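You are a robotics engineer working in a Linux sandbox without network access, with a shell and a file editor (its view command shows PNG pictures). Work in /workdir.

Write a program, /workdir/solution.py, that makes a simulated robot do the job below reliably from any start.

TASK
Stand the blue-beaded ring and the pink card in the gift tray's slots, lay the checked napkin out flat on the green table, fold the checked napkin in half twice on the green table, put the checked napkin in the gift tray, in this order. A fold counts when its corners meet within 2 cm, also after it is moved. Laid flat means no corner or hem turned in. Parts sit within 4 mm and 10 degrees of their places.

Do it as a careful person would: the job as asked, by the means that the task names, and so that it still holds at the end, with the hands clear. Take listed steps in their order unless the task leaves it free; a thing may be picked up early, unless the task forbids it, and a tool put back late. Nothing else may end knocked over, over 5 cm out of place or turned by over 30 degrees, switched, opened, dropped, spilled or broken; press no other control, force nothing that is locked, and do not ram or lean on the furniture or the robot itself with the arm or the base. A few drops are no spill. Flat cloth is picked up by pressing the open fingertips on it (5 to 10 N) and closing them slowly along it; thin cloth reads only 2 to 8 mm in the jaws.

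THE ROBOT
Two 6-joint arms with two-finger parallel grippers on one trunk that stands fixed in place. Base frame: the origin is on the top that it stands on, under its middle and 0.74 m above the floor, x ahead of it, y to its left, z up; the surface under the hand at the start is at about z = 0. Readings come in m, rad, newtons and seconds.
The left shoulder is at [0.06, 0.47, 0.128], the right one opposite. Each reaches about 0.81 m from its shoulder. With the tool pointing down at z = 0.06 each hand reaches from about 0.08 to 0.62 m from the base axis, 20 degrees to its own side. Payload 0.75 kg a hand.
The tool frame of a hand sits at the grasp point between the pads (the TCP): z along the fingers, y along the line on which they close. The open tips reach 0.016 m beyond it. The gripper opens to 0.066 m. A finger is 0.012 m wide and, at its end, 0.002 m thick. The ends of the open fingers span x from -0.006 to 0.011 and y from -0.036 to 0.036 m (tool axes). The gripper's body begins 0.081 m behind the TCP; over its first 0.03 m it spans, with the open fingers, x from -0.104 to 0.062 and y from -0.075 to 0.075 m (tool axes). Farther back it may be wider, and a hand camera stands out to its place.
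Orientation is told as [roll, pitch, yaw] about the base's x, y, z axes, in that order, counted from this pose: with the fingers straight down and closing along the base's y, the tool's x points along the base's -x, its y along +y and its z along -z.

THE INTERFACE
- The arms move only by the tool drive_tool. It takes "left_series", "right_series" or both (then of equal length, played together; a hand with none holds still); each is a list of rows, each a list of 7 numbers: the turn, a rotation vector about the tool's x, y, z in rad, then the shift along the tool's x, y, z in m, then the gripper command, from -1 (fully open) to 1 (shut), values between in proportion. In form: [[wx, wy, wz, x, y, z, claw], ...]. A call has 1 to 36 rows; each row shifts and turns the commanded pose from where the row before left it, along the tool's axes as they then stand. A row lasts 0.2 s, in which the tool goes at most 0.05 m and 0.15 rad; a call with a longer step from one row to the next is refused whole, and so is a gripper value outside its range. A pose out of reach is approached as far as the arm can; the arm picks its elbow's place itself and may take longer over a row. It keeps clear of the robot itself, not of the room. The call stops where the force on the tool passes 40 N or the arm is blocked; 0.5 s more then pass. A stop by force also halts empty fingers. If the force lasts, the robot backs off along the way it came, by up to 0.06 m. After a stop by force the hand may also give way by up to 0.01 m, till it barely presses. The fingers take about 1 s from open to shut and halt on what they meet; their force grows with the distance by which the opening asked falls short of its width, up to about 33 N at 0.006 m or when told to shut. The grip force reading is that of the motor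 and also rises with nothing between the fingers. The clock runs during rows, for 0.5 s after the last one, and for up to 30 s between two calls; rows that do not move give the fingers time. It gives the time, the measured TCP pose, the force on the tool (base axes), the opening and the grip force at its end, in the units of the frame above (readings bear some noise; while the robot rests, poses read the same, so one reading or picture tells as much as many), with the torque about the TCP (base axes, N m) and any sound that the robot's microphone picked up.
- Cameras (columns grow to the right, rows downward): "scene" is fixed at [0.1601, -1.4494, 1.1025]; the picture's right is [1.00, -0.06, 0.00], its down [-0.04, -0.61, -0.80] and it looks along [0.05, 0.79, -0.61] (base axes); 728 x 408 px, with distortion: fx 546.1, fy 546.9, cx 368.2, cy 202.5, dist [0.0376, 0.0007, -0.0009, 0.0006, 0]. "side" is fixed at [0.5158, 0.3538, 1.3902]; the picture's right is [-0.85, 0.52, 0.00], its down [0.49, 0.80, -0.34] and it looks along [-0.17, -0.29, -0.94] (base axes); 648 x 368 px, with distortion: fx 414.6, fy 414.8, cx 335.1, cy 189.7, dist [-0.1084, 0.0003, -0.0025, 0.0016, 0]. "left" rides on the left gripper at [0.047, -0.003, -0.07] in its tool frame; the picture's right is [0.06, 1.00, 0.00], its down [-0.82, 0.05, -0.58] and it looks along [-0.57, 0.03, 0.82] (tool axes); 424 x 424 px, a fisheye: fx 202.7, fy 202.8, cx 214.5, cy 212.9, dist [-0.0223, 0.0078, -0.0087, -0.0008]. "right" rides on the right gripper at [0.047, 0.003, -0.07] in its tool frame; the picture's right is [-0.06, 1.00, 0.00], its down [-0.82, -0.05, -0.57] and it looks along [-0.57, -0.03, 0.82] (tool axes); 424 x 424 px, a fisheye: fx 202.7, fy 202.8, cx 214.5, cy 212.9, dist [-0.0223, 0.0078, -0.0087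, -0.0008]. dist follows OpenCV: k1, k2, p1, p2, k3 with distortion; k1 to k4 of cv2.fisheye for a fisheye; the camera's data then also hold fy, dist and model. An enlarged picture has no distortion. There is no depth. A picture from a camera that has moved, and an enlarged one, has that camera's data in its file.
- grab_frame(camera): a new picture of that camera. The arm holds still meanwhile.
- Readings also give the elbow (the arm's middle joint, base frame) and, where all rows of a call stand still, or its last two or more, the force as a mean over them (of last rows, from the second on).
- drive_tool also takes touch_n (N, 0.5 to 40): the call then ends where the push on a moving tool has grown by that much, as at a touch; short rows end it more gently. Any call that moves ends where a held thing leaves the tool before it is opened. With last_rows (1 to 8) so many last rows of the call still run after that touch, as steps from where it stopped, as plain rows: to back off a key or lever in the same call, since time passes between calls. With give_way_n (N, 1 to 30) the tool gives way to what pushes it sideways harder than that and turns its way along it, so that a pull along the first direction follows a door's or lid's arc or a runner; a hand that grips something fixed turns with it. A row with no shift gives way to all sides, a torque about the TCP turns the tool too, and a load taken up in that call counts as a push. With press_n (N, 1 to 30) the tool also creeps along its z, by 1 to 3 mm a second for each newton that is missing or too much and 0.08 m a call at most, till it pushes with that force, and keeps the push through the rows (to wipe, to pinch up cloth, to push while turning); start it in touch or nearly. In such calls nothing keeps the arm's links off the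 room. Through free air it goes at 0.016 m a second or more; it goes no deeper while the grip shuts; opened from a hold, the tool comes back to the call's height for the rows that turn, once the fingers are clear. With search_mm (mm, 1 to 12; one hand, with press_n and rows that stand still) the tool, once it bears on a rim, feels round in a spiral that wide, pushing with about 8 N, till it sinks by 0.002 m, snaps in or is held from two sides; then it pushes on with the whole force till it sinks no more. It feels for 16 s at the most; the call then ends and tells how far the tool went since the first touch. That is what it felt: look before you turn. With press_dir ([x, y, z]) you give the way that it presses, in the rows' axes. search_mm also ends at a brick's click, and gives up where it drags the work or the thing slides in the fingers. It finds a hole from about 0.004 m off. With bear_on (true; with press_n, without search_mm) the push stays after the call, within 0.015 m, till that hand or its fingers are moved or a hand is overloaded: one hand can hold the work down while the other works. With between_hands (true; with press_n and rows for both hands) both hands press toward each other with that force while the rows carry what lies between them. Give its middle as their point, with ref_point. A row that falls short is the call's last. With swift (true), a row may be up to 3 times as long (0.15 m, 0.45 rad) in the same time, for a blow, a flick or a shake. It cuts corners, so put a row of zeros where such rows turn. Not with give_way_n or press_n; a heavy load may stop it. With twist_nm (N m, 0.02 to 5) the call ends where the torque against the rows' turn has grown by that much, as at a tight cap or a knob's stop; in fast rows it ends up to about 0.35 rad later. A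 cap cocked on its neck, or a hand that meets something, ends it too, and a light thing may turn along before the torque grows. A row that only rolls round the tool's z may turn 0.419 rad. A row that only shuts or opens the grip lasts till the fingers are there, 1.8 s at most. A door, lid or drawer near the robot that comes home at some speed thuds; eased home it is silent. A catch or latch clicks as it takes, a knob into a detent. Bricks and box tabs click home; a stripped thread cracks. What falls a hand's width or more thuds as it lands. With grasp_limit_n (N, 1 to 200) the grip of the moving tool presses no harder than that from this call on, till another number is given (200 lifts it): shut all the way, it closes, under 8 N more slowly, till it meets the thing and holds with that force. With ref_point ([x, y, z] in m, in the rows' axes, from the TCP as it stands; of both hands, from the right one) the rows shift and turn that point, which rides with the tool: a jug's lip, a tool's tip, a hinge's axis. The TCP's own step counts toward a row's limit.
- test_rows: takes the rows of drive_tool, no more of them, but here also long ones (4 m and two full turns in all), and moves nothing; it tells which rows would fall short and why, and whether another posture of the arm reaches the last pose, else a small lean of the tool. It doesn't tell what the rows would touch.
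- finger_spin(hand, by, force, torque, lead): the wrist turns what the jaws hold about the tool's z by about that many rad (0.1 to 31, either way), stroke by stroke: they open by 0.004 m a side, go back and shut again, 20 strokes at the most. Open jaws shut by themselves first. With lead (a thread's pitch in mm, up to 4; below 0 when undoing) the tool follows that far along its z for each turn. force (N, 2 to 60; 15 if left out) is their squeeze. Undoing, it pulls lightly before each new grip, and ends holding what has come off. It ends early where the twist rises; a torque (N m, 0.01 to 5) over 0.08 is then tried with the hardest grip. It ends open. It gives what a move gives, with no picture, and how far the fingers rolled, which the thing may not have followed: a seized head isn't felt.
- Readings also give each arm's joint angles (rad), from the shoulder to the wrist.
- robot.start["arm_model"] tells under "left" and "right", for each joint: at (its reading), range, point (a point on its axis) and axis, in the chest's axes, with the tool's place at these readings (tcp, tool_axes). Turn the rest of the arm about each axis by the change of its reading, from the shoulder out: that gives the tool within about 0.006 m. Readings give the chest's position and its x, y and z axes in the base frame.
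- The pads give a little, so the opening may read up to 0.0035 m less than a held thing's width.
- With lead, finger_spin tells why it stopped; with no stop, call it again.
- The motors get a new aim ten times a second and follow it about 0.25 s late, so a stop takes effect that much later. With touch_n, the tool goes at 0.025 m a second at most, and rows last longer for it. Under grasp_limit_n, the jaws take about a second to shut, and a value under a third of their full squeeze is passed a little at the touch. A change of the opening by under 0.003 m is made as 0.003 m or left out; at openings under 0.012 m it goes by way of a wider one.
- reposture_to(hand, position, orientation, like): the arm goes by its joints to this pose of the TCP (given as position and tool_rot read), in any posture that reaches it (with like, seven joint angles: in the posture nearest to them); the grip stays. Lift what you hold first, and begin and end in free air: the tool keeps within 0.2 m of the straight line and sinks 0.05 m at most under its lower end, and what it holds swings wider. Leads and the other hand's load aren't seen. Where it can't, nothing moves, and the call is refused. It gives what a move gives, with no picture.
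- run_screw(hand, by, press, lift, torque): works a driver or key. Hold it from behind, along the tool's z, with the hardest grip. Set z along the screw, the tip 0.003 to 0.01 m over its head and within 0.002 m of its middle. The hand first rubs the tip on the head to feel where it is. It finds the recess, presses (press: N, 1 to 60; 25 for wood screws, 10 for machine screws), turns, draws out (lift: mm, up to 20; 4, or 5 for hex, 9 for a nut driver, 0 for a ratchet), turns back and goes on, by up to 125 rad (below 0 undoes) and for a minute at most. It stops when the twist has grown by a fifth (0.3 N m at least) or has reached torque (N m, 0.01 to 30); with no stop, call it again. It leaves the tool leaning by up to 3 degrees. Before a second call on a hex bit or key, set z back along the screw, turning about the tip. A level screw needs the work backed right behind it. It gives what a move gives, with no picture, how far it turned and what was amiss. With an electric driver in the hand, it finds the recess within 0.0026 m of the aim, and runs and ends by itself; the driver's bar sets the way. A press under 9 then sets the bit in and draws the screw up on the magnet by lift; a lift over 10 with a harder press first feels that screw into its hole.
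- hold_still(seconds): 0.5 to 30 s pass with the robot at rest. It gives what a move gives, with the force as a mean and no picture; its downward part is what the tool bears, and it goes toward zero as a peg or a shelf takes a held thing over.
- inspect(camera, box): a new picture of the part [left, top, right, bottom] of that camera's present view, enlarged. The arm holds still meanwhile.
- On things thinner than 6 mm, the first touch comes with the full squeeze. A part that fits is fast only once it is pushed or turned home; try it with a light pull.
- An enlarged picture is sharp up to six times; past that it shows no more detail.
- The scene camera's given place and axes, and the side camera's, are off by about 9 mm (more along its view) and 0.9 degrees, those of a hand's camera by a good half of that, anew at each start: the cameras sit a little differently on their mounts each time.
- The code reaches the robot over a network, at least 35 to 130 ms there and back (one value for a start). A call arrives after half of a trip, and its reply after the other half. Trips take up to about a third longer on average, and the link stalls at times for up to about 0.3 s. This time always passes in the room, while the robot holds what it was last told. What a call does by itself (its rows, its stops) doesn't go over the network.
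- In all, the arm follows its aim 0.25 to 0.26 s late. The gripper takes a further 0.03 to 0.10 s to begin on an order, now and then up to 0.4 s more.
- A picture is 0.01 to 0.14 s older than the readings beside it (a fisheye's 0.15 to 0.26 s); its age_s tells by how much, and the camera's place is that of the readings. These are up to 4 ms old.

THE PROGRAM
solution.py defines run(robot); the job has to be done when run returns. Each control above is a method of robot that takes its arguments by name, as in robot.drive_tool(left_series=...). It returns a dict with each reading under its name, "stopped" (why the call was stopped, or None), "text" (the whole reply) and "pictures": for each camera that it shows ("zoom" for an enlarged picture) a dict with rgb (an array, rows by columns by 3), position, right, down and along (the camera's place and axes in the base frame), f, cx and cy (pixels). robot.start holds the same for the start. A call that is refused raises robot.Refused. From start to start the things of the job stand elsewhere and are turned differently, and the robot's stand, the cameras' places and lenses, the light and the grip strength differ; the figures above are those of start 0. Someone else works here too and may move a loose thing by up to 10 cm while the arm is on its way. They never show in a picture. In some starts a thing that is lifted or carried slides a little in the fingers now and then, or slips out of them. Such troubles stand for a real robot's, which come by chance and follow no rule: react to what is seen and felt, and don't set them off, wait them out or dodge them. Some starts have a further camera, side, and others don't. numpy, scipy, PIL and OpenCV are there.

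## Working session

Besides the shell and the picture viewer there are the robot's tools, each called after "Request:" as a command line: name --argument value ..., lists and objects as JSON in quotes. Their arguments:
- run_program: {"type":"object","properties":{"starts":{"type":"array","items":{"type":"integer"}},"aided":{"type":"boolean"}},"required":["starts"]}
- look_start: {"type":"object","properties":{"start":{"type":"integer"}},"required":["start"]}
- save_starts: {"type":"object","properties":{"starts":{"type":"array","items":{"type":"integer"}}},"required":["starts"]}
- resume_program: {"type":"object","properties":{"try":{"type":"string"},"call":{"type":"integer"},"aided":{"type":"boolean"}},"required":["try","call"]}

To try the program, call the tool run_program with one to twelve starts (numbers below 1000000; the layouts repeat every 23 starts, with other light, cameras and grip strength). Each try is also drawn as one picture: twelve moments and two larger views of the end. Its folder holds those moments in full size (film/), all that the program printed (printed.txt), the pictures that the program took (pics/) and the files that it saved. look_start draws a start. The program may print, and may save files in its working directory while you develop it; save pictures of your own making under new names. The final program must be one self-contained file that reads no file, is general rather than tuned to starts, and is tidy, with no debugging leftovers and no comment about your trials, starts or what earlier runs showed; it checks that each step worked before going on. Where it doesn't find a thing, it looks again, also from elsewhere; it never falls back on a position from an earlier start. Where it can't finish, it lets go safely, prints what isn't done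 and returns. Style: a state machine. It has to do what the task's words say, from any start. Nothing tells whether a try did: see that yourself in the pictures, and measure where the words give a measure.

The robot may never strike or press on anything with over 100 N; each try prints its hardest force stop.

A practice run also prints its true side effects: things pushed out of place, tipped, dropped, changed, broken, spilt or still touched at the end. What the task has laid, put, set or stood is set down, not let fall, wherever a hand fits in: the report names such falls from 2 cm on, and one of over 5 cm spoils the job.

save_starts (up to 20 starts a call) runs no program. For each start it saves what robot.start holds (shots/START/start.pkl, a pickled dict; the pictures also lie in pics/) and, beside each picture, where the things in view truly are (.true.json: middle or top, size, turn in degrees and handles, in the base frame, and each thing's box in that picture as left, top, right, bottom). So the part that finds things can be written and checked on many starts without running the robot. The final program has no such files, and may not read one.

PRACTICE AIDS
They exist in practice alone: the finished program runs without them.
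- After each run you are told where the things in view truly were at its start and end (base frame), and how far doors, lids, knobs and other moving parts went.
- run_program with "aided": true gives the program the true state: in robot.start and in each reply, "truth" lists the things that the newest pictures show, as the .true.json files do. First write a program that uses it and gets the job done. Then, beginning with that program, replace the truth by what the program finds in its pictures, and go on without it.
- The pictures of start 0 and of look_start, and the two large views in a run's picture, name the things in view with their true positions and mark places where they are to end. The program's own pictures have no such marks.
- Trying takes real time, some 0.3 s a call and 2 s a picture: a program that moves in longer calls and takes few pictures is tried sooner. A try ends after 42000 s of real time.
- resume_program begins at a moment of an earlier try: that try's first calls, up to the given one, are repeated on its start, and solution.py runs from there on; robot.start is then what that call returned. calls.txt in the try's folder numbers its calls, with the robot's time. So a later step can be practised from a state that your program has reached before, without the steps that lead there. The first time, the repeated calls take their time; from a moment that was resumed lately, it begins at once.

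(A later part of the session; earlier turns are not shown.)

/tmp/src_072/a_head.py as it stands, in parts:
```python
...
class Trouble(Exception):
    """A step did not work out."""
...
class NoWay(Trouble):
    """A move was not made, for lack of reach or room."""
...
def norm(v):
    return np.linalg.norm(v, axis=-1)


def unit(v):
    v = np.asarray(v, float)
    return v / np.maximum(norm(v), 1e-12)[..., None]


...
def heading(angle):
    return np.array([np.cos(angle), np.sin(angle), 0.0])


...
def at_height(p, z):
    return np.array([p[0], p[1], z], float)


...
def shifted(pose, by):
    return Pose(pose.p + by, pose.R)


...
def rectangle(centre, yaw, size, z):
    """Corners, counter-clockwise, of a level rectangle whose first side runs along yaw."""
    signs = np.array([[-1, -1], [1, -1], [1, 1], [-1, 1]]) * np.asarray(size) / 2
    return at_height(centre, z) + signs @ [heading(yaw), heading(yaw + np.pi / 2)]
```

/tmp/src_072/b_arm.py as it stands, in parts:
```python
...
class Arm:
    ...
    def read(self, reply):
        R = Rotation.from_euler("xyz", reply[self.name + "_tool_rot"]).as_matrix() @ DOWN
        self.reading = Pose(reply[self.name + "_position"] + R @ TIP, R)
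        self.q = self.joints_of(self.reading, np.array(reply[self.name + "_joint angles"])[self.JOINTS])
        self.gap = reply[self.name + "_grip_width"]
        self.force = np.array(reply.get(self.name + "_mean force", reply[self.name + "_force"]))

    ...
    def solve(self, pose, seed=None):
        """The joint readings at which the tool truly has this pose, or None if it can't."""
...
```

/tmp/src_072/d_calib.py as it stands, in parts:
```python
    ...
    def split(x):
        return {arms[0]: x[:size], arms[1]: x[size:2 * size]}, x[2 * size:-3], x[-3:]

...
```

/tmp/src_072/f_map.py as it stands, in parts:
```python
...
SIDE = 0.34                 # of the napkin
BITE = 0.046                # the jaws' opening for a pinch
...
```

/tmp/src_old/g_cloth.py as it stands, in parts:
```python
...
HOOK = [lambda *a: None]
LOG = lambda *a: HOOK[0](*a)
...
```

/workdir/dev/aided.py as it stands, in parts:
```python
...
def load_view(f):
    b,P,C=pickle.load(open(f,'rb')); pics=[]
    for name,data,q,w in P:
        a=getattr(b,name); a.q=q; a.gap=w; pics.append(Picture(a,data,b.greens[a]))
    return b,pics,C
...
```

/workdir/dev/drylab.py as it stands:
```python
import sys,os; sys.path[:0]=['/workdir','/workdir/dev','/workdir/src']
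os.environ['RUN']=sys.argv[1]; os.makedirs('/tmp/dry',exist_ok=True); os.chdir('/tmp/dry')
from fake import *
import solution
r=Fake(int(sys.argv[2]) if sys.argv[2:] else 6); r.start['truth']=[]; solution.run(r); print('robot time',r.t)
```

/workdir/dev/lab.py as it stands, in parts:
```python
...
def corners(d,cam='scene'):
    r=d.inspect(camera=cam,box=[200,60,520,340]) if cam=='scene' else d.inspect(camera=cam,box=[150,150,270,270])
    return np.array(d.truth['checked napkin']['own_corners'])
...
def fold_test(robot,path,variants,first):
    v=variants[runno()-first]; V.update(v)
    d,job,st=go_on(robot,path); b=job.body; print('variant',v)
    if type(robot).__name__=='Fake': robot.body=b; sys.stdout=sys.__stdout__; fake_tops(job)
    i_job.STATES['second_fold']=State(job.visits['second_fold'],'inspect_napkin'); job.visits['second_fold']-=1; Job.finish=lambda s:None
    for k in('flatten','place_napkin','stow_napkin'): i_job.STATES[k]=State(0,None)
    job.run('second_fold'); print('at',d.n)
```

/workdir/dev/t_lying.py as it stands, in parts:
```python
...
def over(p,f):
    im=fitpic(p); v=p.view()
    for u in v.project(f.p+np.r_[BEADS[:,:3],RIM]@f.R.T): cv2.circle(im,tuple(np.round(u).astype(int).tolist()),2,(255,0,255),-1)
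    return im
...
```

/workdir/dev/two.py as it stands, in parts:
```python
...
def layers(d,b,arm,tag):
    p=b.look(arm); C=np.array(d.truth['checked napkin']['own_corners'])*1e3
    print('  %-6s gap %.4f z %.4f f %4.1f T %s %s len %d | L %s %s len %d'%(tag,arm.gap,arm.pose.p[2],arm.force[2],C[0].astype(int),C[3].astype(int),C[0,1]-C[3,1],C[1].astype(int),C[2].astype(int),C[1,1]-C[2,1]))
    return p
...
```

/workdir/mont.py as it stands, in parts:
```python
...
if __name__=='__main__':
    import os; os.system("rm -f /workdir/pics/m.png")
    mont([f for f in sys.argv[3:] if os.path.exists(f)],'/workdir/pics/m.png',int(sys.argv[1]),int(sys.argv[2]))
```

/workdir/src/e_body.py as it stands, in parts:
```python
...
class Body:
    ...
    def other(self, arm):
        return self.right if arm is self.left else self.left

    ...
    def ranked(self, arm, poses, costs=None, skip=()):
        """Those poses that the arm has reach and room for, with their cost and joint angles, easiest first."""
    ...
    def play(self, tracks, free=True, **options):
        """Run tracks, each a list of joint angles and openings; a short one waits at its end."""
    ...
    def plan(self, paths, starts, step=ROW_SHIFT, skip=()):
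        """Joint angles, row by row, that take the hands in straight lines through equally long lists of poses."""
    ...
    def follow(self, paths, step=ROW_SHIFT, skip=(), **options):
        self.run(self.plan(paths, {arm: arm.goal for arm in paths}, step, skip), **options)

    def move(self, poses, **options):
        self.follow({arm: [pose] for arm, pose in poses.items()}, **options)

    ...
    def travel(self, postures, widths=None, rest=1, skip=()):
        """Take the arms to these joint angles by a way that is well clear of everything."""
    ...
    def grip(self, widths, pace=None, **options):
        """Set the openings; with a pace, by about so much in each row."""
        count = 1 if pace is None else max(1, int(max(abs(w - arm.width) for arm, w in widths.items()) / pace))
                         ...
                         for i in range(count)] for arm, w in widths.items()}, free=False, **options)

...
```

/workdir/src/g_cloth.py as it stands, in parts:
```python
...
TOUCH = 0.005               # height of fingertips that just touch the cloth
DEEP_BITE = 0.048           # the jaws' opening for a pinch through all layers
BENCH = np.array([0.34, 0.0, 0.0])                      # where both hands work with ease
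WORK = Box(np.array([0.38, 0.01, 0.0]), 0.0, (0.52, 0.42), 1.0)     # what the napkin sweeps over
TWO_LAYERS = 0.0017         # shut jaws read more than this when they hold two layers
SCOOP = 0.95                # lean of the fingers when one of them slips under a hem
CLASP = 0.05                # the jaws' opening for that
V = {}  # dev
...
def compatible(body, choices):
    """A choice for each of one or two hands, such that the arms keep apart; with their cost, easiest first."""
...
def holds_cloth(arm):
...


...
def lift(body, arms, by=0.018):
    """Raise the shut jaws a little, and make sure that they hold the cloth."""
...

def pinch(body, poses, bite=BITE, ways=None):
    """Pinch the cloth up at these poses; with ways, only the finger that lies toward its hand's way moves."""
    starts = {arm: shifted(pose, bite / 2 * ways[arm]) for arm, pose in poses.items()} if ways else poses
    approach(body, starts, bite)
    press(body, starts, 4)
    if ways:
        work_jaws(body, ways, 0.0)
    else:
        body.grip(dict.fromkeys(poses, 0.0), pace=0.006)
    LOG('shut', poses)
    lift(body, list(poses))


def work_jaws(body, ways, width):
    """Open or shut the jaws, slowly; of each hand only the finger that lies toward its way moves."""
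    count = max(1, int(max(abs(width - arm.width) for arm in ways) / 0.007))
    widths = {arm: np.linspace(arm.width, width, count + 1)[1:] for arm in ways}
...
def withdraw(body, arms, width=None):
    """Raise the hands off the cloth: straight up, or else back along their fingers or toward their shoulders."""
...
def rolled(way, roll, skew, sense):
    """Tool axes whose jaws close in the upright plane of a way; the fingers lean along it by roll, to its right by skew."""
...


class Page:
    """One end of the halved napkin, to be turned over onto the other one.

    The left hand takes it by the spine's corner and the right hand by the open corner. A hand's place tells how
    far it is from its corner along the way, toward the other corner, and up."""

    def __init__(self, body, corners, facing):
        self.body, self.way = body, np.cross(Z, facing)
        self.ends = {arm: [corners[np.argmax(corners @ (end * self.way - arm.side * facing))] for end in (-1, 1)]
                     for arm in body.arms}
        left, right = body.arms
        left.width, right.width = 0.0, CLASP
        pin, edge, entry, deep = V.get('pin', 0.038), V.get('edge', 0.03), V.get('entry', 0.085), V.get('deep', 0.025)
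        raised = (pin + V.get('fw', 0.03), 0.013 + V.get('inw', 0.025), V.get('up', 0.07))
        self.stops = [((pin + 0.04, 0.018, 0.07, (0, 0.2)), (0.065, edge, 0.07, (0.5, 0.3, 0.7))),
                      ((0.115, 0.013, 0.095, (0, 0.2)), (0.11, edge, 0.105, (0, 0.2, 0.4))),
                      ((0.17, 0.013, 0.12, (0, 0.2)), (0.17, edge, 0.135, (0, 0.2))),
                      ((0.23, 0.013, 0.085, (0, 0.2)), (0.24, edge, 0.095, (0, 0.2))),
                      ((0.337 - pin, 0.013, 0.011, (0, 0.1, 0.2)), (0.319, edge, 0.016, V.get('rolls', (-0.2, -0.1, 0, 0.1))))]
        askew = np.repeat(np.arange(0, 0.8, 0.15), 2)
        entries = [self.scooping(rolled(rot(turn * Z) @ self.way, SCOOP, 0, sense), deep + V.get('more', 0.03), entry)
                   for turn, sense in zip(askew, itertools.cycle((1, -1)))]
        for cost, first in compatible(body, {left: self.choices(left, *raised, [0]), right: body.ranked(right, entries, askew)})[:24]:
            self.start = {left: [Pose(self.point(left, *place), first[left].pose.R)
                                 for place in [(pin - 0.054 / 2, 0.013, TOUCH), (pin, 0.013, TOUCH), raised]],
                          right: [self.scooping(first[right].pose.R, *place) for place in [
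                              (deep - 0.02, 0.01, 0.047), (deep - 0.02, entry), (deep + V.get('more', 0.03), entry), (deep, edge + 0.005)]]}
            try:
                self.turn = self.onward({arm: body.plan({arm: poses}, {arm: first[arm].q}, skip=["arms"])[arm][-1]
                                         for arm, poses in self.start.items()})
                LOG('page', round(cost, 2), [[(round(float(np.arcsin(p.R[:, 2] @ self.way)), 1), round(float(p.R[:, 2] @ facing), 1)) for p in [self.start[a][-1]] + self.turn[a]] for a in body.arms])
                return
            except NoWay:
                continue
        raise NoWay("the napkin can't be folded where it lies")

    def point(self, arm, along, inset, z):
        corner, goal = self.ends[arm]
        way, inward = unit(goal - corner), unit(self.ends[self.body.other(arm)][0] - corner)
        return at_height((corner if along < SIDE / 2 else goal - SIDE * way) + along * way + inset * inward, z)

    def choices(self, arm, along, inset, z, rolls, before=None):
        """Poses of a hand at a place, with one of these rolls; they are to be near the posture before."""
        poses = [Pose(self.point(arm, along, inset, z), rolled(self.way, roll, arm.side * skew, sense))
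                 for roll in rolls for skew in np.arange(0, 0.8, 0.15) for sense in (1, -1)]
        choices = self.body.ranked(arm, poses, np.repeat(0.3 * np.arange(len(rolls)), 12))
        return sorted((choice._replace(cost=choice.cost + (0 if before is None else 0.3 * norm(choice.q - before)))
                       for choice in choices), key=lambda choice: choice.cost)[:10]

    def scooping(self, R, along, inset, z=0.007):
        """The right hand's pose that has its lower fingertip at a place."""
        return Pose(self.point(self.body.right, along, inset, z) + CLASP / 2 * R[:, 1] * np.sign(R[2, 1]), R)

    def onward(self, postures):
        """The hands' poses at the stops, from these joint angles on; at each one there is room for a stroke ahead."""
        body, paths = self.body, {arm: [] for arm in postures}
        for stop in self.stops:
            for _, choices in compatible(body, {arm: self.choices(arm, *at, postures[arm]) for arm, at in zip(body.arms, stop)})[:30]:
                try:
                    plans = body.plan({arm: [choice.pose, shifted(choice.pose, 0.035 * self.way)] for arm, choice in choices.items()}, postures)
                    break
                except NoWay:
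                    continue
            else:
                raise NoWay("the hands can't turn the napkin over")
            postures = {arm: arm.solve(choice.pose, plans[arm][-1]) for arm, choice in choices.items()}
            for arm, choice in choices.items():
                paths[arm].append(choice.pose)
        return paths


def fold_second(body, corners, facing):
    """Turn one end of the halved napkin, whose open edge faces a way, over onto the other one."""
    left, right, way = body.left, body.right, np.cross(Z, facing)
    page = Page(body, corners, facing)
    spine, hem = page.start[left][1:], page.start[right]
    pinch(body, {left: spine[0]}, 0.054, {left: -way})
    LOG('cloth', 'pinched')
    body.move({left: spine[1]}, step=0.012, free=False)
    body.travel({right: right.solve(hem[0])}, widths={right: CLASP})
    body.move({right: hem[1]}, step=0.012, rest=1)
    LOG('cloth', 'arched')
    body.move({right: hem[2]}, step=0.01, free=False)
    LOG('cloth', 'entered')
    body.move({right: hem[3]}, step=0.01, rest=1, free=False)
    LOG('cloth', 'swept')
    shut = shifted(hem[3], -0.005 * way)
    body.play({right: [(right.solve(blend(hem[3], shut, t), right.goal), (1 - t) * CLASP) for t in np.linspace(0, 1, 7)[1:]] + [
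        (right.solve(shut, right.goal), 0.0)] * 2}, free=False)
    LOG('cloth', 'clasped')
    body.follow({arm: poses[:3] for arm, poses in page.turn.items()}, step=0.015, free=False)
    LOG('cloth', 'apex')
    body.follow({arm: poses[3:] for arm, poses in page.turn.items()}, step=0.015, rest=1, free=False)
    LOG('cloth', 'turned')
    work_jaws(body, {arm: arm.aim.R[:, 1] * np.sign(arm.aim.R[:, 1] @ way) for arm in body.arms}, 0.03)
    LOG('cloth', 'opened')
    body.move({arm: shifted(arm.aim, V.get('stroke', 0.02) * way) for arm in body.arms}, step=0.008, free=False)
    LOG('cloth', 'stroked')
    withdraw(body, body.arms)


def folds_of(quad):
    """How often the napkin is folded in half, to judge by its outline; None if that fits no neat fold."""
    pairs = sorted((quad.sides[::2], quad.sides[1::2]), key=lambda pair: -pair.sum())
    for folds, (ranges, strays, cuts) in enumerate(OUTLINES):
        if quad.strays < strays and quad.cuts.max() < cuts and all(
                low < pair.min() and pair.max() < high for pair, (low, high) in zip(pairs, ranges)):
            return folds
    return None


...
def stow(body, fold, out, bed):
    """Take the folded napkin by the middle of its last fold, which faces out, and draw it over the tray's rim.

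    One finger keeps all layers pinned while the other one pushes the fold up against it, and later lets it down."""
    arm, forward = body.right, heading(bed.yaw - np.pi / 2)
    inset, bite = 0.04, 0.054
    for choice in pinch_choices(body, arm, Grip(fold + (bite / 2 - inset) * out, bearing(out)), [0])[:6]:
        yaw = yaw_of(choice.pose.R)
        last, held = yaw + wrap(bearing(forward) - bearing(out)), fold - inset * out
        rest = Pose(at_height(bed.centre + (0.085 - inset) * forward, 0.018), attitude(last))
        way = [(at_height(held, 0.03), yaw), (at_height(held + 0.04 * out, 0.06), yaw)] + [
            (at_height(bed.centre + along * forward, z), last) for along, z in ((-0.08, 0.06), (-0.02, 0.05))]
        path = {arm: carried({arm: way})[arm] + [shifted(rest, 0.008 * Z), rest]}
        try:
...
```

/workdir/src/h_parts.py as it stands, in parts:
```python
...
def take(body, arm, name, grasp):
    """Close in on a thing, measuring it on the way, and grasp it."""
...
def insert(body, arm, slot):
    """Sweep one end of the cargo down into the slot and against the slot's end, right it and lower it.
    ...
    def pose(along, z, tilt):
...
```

View /workdir/pics/o.png

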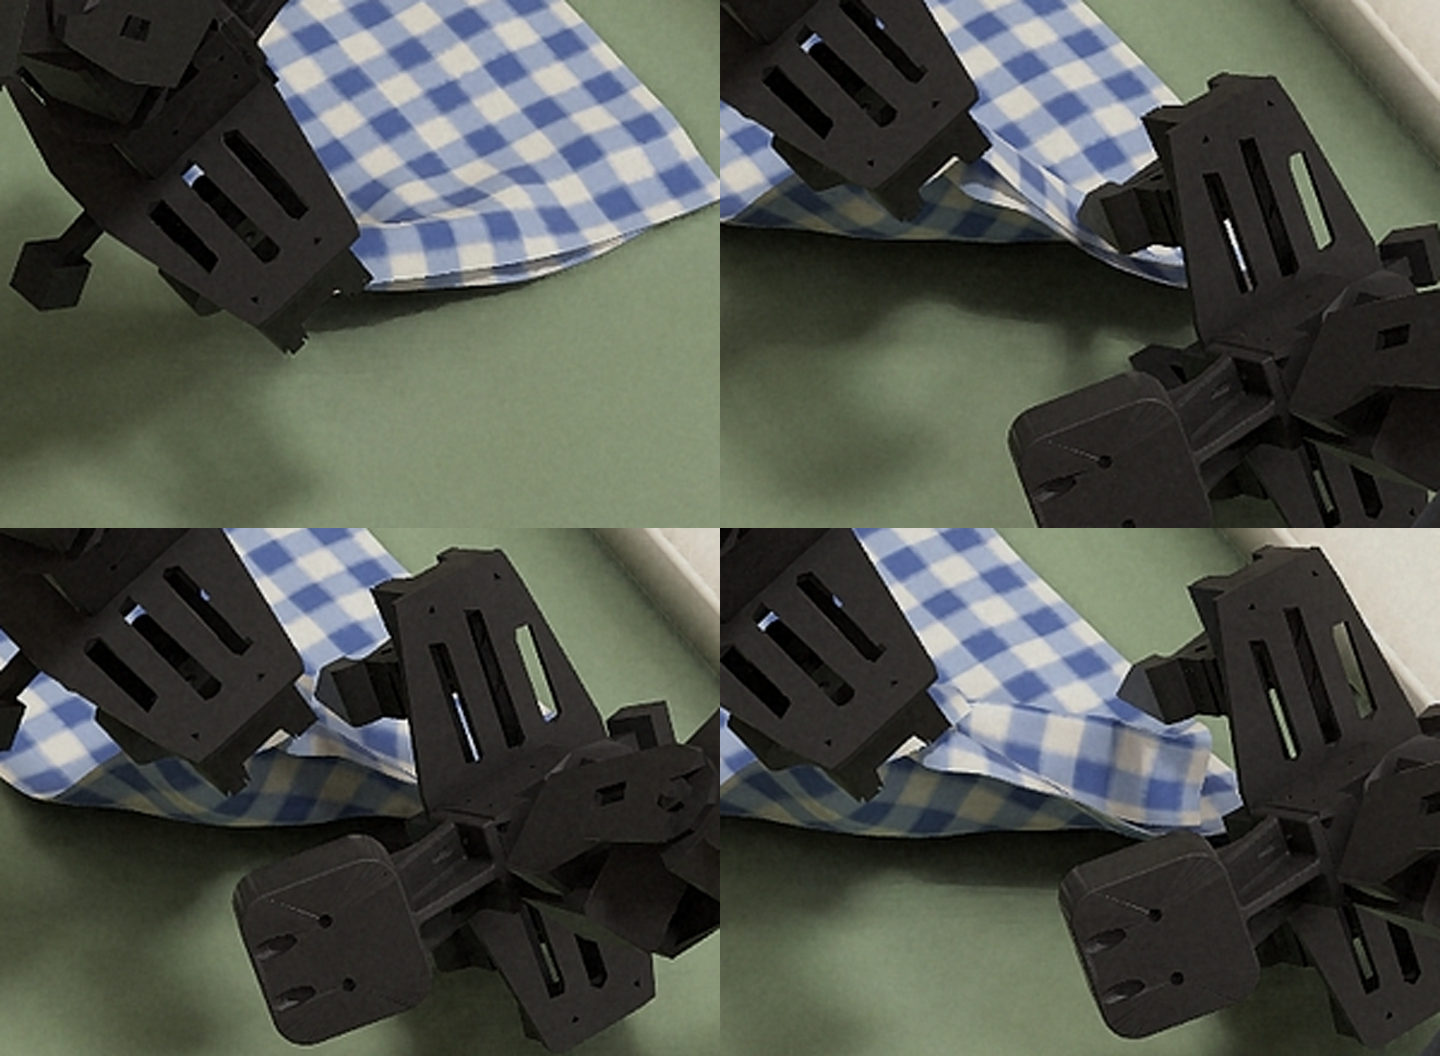

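```bash
cd /workdir && python - <<'E'
p='src/g_cloth.py'; s=open(p).read()
s=s.replace("CLASP = 0.05                # the jaws' opening for that","CLASP = OPEN                # the jaws' opening for that")
s=s.replace("""        raised = (pin + V.get('fw', 0.03), 0.013 + V.get('inw', 0.025), V.get('up', 0.07))
        self.stops = [((pin + 0.04, 0.018, 0.07, (0, 0.2)), (0.065, edge, 0.07, (0.5, 0.3, 0.7))),
                      ((0.115, 0.013, 0.095, (0, 0.2)), (0.11, edge, 0.105, (0, 0.2, 0.4))),
                      ((0.17, 0.013, 0.12, (0, 0.2)), (0.17, edge, 0.135, (0, 0.2))),
                      ((0.23, 0.013, 0.085, (0, 0.2)), (0.24, edge, 0.095, (0, 0.2))),
                      ((0.337 - pin, 0.013, 0.011, (0, 0.1, 0.2)), (0.319, edge, 0.016, V.get('rolls', (-0.2, -0.1, 0, 0.1))))]
""","""        side, diag = V.get('side', 0.013), V.get('diag', 0.0)
        raised = (pin + V.get('fw', 0.03), side + V.get('inw', 0.025), V.get('up', 0.07))
        self.stops = [((pin + 0.04, side + 0.005, 0.07, (0, 0.2), 0.6 * diag), (0.065, edge, 0.07, (0.5, 0.3, 0.7), 0)),
                      ((0.115, side, 0.095, (0, 0.2), 0.3 * diag), (0.11, edge, 0.105, (0, 0.2, 0.4), 0)),
                      ((0.17, side, 0.12, (0, 0.2), 0), (0.17, edge, 0.135, (0, 0.2), 0)),
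                      ((0.23, side, 0.085, (0, 0.2), 0), (0.24, edge, 0.095, (0, 0.2), 0)),
                      ((V.get('endh', 0.337) - pin, side, 0.011, (0, 0.1, 0.2), 0), (V.get('endc', 0.31), edge, 0.016, V.get('rolls', (-0.2, -0.1, 0, 0.1)), 0))]
        self.push = -rot(-diag * Z) @ self.way
""")
s=s.replace("self.choices(left, *raised, [0])","self.choices(left, *raised, [0], diag)")
s=s.replace("for place in [(pin - 0.054 / 2, 0.013, TOUCH), (pin, 0.013, TOUCH), raised]]","for place in [(pin - 0.027 * np.cos(diag), side - 0.027 * np.sin(diag), TOUCH), (pin, side, TOUCH), raised]]")
s=s.replace("def choices(self, arm, along, inset, z, rolls, before=None):","def choices(self, arm, along, inset, z, rolls, diag, before=None):")
s=s.replace("rolled(self.way, roll, arm.side * skew, sense))\n                 for roll in rolls","rolled(rot(-diag * Z) @ self.way, roll, arm.side * skew, sense))\n                 for roll in rolls")
s=s.replace("pinch(body, {left: spine[0]}, 0.054, {left: -way})","pinch(body, {left: spine[0]}, 0.054, {left: page.push})")
open(p,'w').write(s)
E
cat > solution.py <<'E'
import sys; sys.path.insert(0,'/workdir/dev')
from lab import *
@guarded
def run(robot): fold_test(robot,'/workdir/runs/078_start61/c296.pkl',[dict(more=0.012,up=0.06,inw=0.018,deep=0.022),dict(more=0.012,up=0.06,inw=0.012,fw=0.018,deep=0.022,pin=0.03,side=0.028,diag=0.75,entry=0.075)],80)
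E
for r in 80 81; do python dev/drylab.py $r 2>&1 | tail -5 | cut -c1-300; done
```

```text
state second_fold
page 1.16 [[(0.0, 0.4), (0.0, 0.4), (-0.0, 0.6), (-0.0, 0.6), (-0.0, 0.6), (-0.0, 0.6)], [(0.9, 0.0), (0.5, -0.1), (0.0, -0.6), (0.0, -0.6), (0.0, -0.6), (-0.1, -0.7)]]
state inspect_napkin
at 313
robot time 35.4
state second_fold
page 1.21 [[(-0.4, 0.4), (-0.3, 0.6), (-0.2, 0.7), (0.0, 0.7), (0.0, 0.7), (-0.0, 0.6)], [(0.9, 0.0), (0.5, -0.1), (-0.0, -0.3), (-0.0, -0.4), (-0.0, -0.4), (-0.1, -0.7)]]
state inspect_napkin
at 313
robot time 36.4
```

Request:
resume_program --try "078_start61" --call 296 --aided true

```text
start 61: the program ran to its end; ended at 521 s after 29 calls; force stops 0; side effects: none; picture: runs/080_start61/film.png
truly, at the start (base frame, m): blue-beaded ring middle [0.087, 0.217, 0.038], turned 177.0 degrees; pink card middle [0.257, 0.444, 0.038], turned -51.0 degrees; checked napkin middle [0.426, 0.271, 0.022], its own corners [[0.341, 0.341, 0.001], [0.37, 0.213, 0.001], [0.39, 0.226, 0.025], [0.544, 0.361, 0.001]], 21% lying open; green table top [0.33, 0.005, 0.0], turned -90.0 degrees; gift tray top [0.305, -0.33, 0.005], turned -90.0 degrees; card stand middle [0.258, 0.444, 0.013], turned -51.0 degrees; ring block middle [0.123, 0.29, 0.015], turned -74.0 degrees; gift tray middle [0.33, -0.33, 0.016], turned -90.0 degrees
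truly, at the end (base frame, m): blue-beaded ring middle [0.454, -0.27, 0.051], turned 90.0 degrees; pink card middle [0.454, -0.39, 0.043], turned 90.0 degrees; checked napkin middle [0.479, -0.038, 0.003], its own corners [[0.565, -0.109, 0.006], [0.571, -0.112, 0.007], [0.562, -0.114, 0.009], [0.566, -0.107, 0.002]], 27% lying open; green table top [0.33, 0.005, 0.0], turned -90.0 degrees; gift tray top [0.306, -0.33, 0.005], turned -90.0 degrees; gift tray middle [0.331, -0.33, 0.016], turned -90.0 degrees; ring block middle [0.123, 0.29, 0.015], turned -74.0 degrees
```

Request:
resume_program --try "078_start61" --call 296 --aided true

```text
start 61: the program ran to its end; ended at 525 s after 29 calls; force stops 0; side effects: none; picture: runs/081_start61/film.png
truly, at the start (base frame, m): blue-beaded ring middle [0.087, 0.217, 0.038], turned 177.0 degrees; pink card middle [0.257, 0.444, 0.038], turned -51.0 degrees; checked napkin middle [0.426, 0.271, 0.022], its own corners [[0.341, 0.341, 0.001], [0.37, 0.213, 0.001], [0.39, 0.226, 0.025], [0.544, 0.361, 0.001]], 21% lying open; green table top [0.33, 0.005, 0.0], turned -90.0 degrees; gift tray top [0.305, -0.33, 0.005], turned -90.0 degrees; card stand middle [0.258, 0.444, 0.013], turned -51.0 degrees; ring block middle [0.123, 0.29, 0.015], turned -74.0 degrees; gift tray middle [0.33, -0.33, 0.016], turned -90.0 degrees
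truly, at the end (base frame, m): blue-beaded ring middle [0.454, -0.27, 0.051], turned 90.0 degrees; pink card middle [0.454, -0.39, 0.043], turned 90.0 degrees; checked napkin middle [0.459, -0.036, 0.003], its own corners [[0.547, -0.124, 0.006], [0.493, -0.134, 0.005], [0.498, -0.131, 0.008], [0.55, -0.122, 0.003]], 30% lying open; green table top [0.33, 0.005, 0.0], turned -90.0 degrees; gift tray top [0.306, -0.33, 0.005], turned -90.0 degrees; gift tray middle [0.331, -0.33, 0.016], turned -90.0 degrees
```

```bash
cd /workdir; cat runs/08[01]_start61/out.txt | cut -c1-200; cat > dev/crop.py <<'E'
import cv2,numpy as np,sys,glob
rows=[]
for r in sys.argv[2:]:
    ims=[]
    for t in sys.argv[1].split(','):
        f=sorted(glob.glob(f'/workdir/runs/{r}*/v/*_{t}*.png')); i=cv2.imread(f[-1]) if f else np.zeros((400,700,3),np.uint8)
        i=cv2.getRectSubPix(i,(330,260),(i.shape[1]/2+10,i.shape[0]/2+10)); i=cv2.resize(i,None,fx=1.15,fy=1.15,interpolation=cv2.INTER_CUBIC)
        cv2.putText(i,r+' '+t,(3,14),0,0.5,(0,255,255),1); ims.append(i)
    rows.append(np.hstack(ims))
cv2.imwrite('/workdir/pics/m.png',np.vstack(rows))
E
python dev/crop.py arched,swept,apex,stroked,top 080 081
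```

```text
variant {'more': 0.012, 'up': 0.06, 'inw': 0.018, 'deep': 0.022}
296 t480 == second_fold
  page 1.16 [[(0.0, 0.4), (0.0, 0.4), (-0.0, 0.6), (-0.0, 0.6), (-0.0, 0.6), (-0.0, 0.6)], [(0.9, 0.0), (0.5, -0.1), (0.0, -0.6), (0.0, -0.6), (0.0, -0.6), (-0.1, -0.7)]]
 302 pinch [[0.6, 0.7, 0.1]] [0.0025] [0.0025]
 303 cloth pinched [228  12  20] 0.0025 | [ 545 -114    6] [ 204 -146    2] [ 204 -145    1] [ 547 -111    3]
 307 cloth arched [262  -4  59] 0.0025 [223 -71  34] 0.0660 | [ 545 -114    6] [ 206 -142   10] [ 204 -140    1] [ 547 -111    3]
 309 cloth entered [262  -4  59] 0.0025 [256 -66  35] 0.0660 | [ 545 -114    6] [ 206 -142   10] [ 204 -140    1] [ 547 -111    3]
 311 cloth swept [263  -4  59] 0.0025 [ 252 -116   32] 0.0660 | [ 545 -114    6] [ 208 -145   19] [ 208 -147   17] [ 547 -111    3]
 313 cloth clasped [263  -4  59] 0.0025 [ 247 -116   34] 0.0020 | [ 545 -114    6] [ 223 -145   49] [ 220 -145   45] [ 547 -111    3]
 315 cloth apex [370  25 119] 0.0025 [ 383 -107  130] 0.0020 | [ 546 -114    6] [ 386 -134  154] [ 384 -131  151] [ 547 -111    3]
 317 cloth turned [499  39  11] 0.0029 [521 -88  16] 0.0020 | [559 -97  11] [ 525 -116   37] [ 523 -115   33] [562 -94   3]
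 319 cloth opened [513  42   8] 0.0303 [536 -88  10] 0.0302 | [ 566 -107    3] [ 552 -105   37] [ 549 -108   34] [ 566 -105    1]
 321 cloth stroked [534  46   9] 0.0304 [556 -86  11] 0.0302 | [ 565 -109    6] [ 571 -112    7] [ 562 -114    9] [ 566 -107    2]
322 t518 == inspect_napkin
 325 NAP area 0.0320 dev 4 sides [178 180 182 176] folds 2 | open 0.27 top 24 worst 11 [ 562 -114    9] [ 571 -112    7] [ 565 -109    6] [ 566 -107    2] cuts [7 5 6 8]
at 325
variant {'more': 0.012, 'up': 0.06, 'inw': 0.012, 'fw': 0.018, 'deep': 0.022, 'pin': 0.03, 'side': 0.028, 'diag': 0.75, 'entry': 0.075}
296 t480 == second_fold
  page 1.21 [[(-0.4, 0.4), (-0.3, 0.6), (-0.2, 0.7), (0.0, 0.7), (0.0, 0.7), (-0.0, 0.6)], [(0.9, 0.0), (0.5, -0.1), (-0.0, -0.3), (-0.0, -0.4), (-0.0, -0.4), (-0.1, -0.7)]]
 302 pinch [[-0.3, -0.6, 3.0]] [0.0017] [0.0016]
 303 cloth pinched [223  -5  20] 0.0016 | [ 545 -116    5] [ 209 -153    2] [ 208 -152    1] [ 547 -113    3]
 307 cloth arched [244 -17  61] 0.0016 [224 -80  34] 0.0660 | [ 545 -116    5] [ 206 -150    2] [ 206 -149    1] [ 547 -113    3]
 309 cloth entered [244 -17  61] 0.0016 [256 -76  34] 0.0660 | [ 545 -116    5] [ 218 -140    4] [ 207 -149    1] [ 547 -113    3]
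 311 cloth swept [244 -16  61] 0.0016 [ 252 -114   34] 0.0659 | [ 545 -115    6] [ 242 -165    4] [ 209 -158    1] [ 547 -112    3]
 313 cloth clasped [244 -16  62] 0.0016 [ 246 -117   34] 0.0000 | [ 545 -115    6] [ 216 -158    1] [ 208 -156    1] [ 547 -112    3]
 315 cloth apex [372  11 117] 0.0016 [ 384 -108  132] 0.0000 | [ 545 -116    6] [320 -94  12] [316 -96   3] [ 546 -113    3]
 317 cloth turned [508  25  10] 0.0016 [521 -90  13] 0.0000 | [ 545 -121    6] [ 493 -136    3] [ 497 -133    5] [ 548 -118    3]
 319 cloth opened [522  27   9] 0.0303 [536 -89  11] 0.0302 | [ 547 -121    6] [ 493 -135    4] [ 498 -132    6] [ 549 -119    2]
 321 cloth stroked [542  30  10] 0.0304 [556 -85  11] 0.0302 | [ 547 -124    6] [ 494 -134    4] [ 498 -131    8] [ 550 -122    3]
322 t520 == inspect_napkin
 325 NAP area 0.0345 dev 8 sides [194 182 187 182] folds None | open 0.30 top 20 worst 58 [ 498 -131    8] [ 547 -124    6] [ 493 -134    5] [ 550 -122    3] cuts [ 7 12  3  7]
at 325
```

View /workdir/pics/m.png

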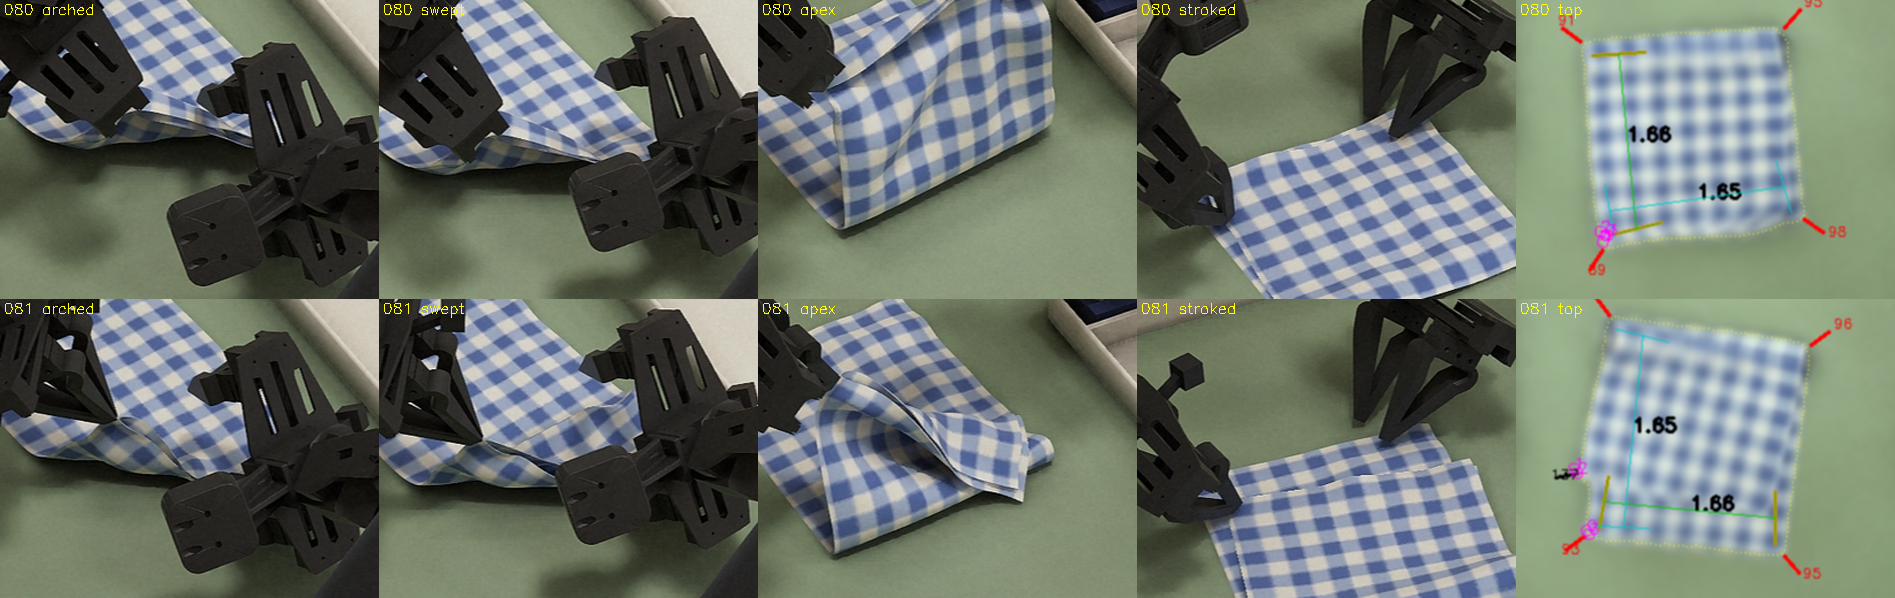

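```bash
cd /workdir && python - <<'E'
p='src/g_cloth.py'; s=open(p).read()
i=s.index('class Page:'); j=s.index('def folds_of(')
new='''class Page:
    """One end of the halved napkin, to be turned over onto the other one.

    The left hand pinches the spine's corner and raises it. The right hand puts a finger under the hem, sweeps
    it to the open corner and clasps both layers there. A hand's place tells how far it is from its corner along
    the way, toward the other corner, and up."""

    PIN, RAISED = (0.038, 0.013, TOUCH), (0.066, 0.031, 0.06)                   # places of the left hand
    SWEEP = [(0.002, 0.01, 0.047), (0.002, 0.085, 0.007), (0.034, 0.085, 0.007), (0.022, 0.035, 0.007)]     # of the lower finger
    # Places of both hands in the turn, each with the rolls that it may have.
    TURN = [((0.078, 0.018, 0.07, (0, 0.2)), (0.065, 0.03, 0.07, (0.5, 0.3, 0.7))),
            ((0.115, 0.013, 0.1, (0, 0.2)), (0.11, 0.03, 0.11, (0, 0.2, 0.4))),
            ((0.17, 0.013, 0.125, (0, 0.2)), (0.17, 0.03, 0.14, (0, 0.2))),
            ((0.235, 0.013, 0.1, (0, 0.2)), (0.243, 0.03, 0.112, (0, 0.2))),
            ((0.28, 0.013, 0.052, (0, 0.2)), (0.293, 0.03, 0.06, (0, -0.1, 0.1, 0.2))),
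            ((0.299, 0.013, 0.013, (0, 0.1, 0.2)), (0.311, 0.03, 0.017, (-0.2, -0.1, 0, 0.1)))]

    def __init__(self, body, corners, facing):
        self.body, self.way, (left, right) = body, np.cross(Z, facing), body.arms
        self.ends = {arm: [corners[np.argmax(corners @ (end * self.way - arm.side * facing))] for end in (-1, 1)]
                     for arm in body.arms}
        left.width, right.width = 0.0, OPEN
        askew = np.repeat(np.arange(0, 0.8, 0.15), 2)
        entries = [self.scooping(rolled(rot(turn * Z) @ self.way, SCOOP, 0, sense), self.SWEEP[2])
                   for turn, sense in zip(askew, itertools.cycle((1, -1)))]
        for _, first in compatible(body, {left: self.choices(left, (*self.RAISED, [0]), left.goal),
                                          right: body.ranked(right, entries, askew)})[:V.get('tries', 10)]:
            self.pin = Pose(self.point(left, self.PIN), first[left].pose.R)
            self.raised, self.sweep = first[left].pose, [self.scooping(first[right].pose.R, place) for place in self.SWEEP]
            try:
                body.plan({left: [shifted(self.pin, -FOLD_BITE / 2 * self.way)]}, {left: first[left].q}, skip=["arms"])
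                swept = body.plan({right: self.sweep}, {right: first[right].q}, skip=["arms"])[right][-1]
                self.turn = self.onward({left: first[left].q, right: swept})
                LOG('page', _, [[(round(float(np.arcsin(p.R[:, 2] @ self.way)), 1), round(float(p.R[:, 2] @ facing), 1)) for p in [first[a].pose] + self.turn[a]] for a in body.arms])
                return
            except NoWay:
                continue
        raise NoWay("the napkin can't be folded where it lies")

    def point(self, arm, place):
        (corner, goal), (along, inset, z) = self.ends[arm], place
        way, inward = unit(goal - corner), unit(self.ends[self.body.other(arm)][0] - corner)
        return at_height((corner if along < SIDE / 2 else goal - SIDE * way) + along * way + inset * inward, z)

    def scooping(self, R, place):
        """The right hand's pose that has its lower fingertip at a place."""
        return Pose(self.point(self.body.right, place) + OPEN / 2 * R[:, 1] * np.sign(R[2, 1]), R)

    def choices(self, arm, stop, before):
        """Poses of a hand at a stop, the easiest ones from the joint angles before."""
        *place, rolls = stop
        poses = [Pose(self.point(arm, place), rolled(self.way, roll, arm.side * skew, sense))
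                 for roll in rolls for skew in np.arange(0, 0.8, 0.15) for sense in (1, -1)]
        choices = [choice._replace(cost=choice.cost + 0.3 * norm(choice.q - before))
                   for choice in self.body.ranked(arm, poses, np.repeat(0.3 * np.arange(len(rolls)), 12))]
        return sorted(choices, key=lambda choice: choice.cost)[:10]

    def onward(self, postures):
        """The hands' poses in the turn, from these joint angles on; at the end there is room for a stroke ahead."""
        body, paths = self.body, {arm: [] for arm in postures}
        for stops in self.TURN:
            ahead = 0.03 * self.way * (stops is self.TURN[-1])
            for _, choices in compatible(body, {arm: self.choices(arm, stop, postures[arm])
                                                for arm, stop in zip(body.arms, stops)})[:20]:
                try:
                    plans = body.plan({arm: [choice.pose, shifted(choice.pose, ahead)] for arm, choice in choices.items()}, postures)
                    break
                except NoWay:
                    continue
            else:
                raise NoWay("the hands can't turn the napkin over")
            postures = {arm: plan[-1] for arm, plan in plans.items()}
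            for arm, choice in choices.items():
                paths[arm].append(choice.pose)
        return paths

    def clasp(self):
        """Take both corners; tells whether the right hand has both layers."""
        body, (left, right), last = self.body, self.body.arms, self.sweep[-1]
        take(body, {left: self.pin}, FOLD_BITE, {left: -self.way})
        left.push = np.zeros(3)
        body.move({left: self.raised}, step=0.008, free=False)
        LOG('cloth', 'pinched')
        if not holds_cloth(left):
            raise Trouble("a pinch came up empty")
        body.travel({right: right.solve(self.sweep[0])}, widths={right: OPEN})
        body.move({right: self.sweep[1]}, step=0.015, rest=1)
        LOG('cloth', 'arched')
        body.follow({right: self.sweep[2:]}, step=0.01, rest=1, free=False)
        LOG('cloth', 'swept')
        body.play({right: [(right.solve(shifted(last, -0.005 * t * self.way), right.goal), (1 - t) * OPEN)
                           for t in np.r_[1:8, 7, 7] / 7]}, free=False)
        LOG('cloth', 'clasped')
        return right.gap > TWO_LAYERS

    def put_back(self):
        """Let go of both corners where they were."""
        body, (left, right) = self.body, self.body.arms
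        body.grip({right: OPEN}, pace=0.01)
        body.follow({right: [self.scooping(self.sweep[0].R, (-0.01, 0.035, 0.009)), self.sweep[0]]}, step=0.012, free=False)
        body.travel({right: right.parked})
        body.move({left: shifted(self.pin, 0.002 * Z)}, step=0.01, free=False)
        work_jaws(body, {left: -self.way}, FOLD_BITE)
        withdraw(body, [left])

    def turn_over(self):
        """The rear fingers stay put as the jaws open, and then stroke the hem over."""
        body = self.body
        body.follow(self.turn, step=0.015, rest=1, free=False)
        LOG('cloth', 'turned')
        work_jaws(body, {arm: arm.aim.R[:, 1] * np.sign(arm.aim.R[:, 1] @ self.way) for arm in body.arms}, 0.03)
        LOG('cloth', 'opened')
        body.move({arm: shifted(arm.aim, 0.015 * self.way) for arm in body.arms}, step=0.008, free=False)
        LOG('cloth', 'stroked')
        withdraw(body, body.arms)


def fold_second(body, corners, facing):
    """Fold the halved napkin, whose open edge faces a way."""
    page = Page(body, corners, facing)
    if not page.clasp():
        page.put_back()
        raise Trouble("the clasp of the hem missed a layer")
    page.turn_over()


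'''
s=s[:i]+new+s[j:]
s=s.replace("CLASP = OPEN                # the jaws' opening for that\n","")
s=s.replace("BENCH = np.array([0.34","FOLD_BITE = 0.054           # and for one in which a finger pushes an edge up against the other one\nBENCH = np.array([0.34")
s=s.replace('''def pinch(body, poses, bite=BITE, ways=None):
    """Pinch the cloth up at these poses; with ways, only the finger that lies toward its hand's way moves."""
''','''def take(body, poses, bite, ways=None):
    """Pinch the cloth at these poses; with ways, only the finger that lies toward its hand's way moves."""
''')
s=s.replace('''    LOG('shut', poses)
    lift(body, list(poses))
''','''    LOG('shut', poses)


def pinch(body, poses, bite=BITE, ways=None):
    take(body, poses, bite, ways)
    lift(body, list(poses))
''')
s=s.replace("inset, bite = 0.04, 0.054","inset, bite = 0.04, FOLD_BITE")
open(p,'w').write(s)
E
cat > /tmp/t2.py <<'E'
import sys,time; sys.path[:0]=['/workdir','/workdir/dev','/workdir/src']
from job import *
from multiprocessing import Pool
b,pics,C=load_view('/workdir/runs/077_start61/v/285_top.pkl')
def f(arg):
    th,cx,cy=arg; res=[]; HOOK[0]=lambda tag,*a: res.append(a)
    way=heading(np.radians(th)); t=time.time()
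    try: Page(b,rectangle([cx,cy],np.radians(th),(0.345,0.172),0),np.cross(way,Z))
    except NoWay: return ' -- '
    return '%4.1f'%res[0][1][1][-1][0]
xs=(0.32,0.335,0.35,0.365,0.38,0.395); ys=(-0.09,-0.075,-0.06,-0.045,-0.03,-0.015)
with Pool(2) as p:
    for th in(-4,3,10,17):
        R=np.array(p.map(f,[(th,x,y) for x in xs for y in ys])).reshape(6,6); print('th',th,ys)
        for x,r in zip(xs,R): print(x,*r)
E
time OMP_NUM_THREADS=1 python /tmp/t2.py
```

```text
th -4 (-0.09, -0.075, -0.06, -0.045, -0.03, -0.015)
0.32  --   --   --   --   --   -- 
0.335  --   --   --   --   --   -- 
0.35 -0.2 -0.2 -0.2 -0.2 -0.2 -0.2
0.365 -0.2 -0.2 -0.2 -0.2 -0.2 -0.2
0.38 -0.2 -0.2 -0.2 -0.2  --   -- 
0.395 -0.2 -0.2 -0.2 -0.2  --   -- 
th 3 (-0.09, -0.075, -0.06, -0.045, -0.03, -0.015)
0.32  --   --   --   --   --   -- 
0.335  --   --   --   --   --   -- 
0.35 -0.2 -0.2 -0.2 -0.2 -0.2 -0.2
0.365 -0.2 -0.2 -0.2 -0.2 -0.2 -0.1
0.38 -0.2 -0.2 -0.2 -0.1 -0.1 -0.1
0.395 -0.2 -0.1 -0.1 -0.1 -0.1 -0.1
th 10 (-0.09, -0.075, -0.06, -0.045, -0.03, -0.015)
0.32  --   --   --   --   --   -- 
0.335 -0.2 -0.2  --   --   --   -- 
0.35 -0.2 -0.2 -0.2 -0.1 -0.1 -0.1
0.365 -0.2 -0.1 -0.1 -0.1 -0.1 -0.0
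0.38 -0.1 -0.1 -0.1 -0.0 -0.0  0.1
0.395 -0.1 -0.0 -0.0  0.1  0.1  0.1
th 17 (-0.09, -0.075, -0.06, -0.045, -0.03, -0.015)
0.32 -0.2 -0.2 -0.1 -0.1 -0.1 -0.1
0.335 -0.2 -0.1 -0.1 -0.1 -0.1 -0.0
0.35  --  -0.1 -0.1 -0.0 -0.0  0.1
0.365  --  -0.0 -0.0  0.1  0.1  -- 
0.38  --   0.1  0.1  --   --   -- 
0.395  --   --   --   --   --   -- 
real	3m4.878s
user	5m56.113s
sys	0m0.140s
```

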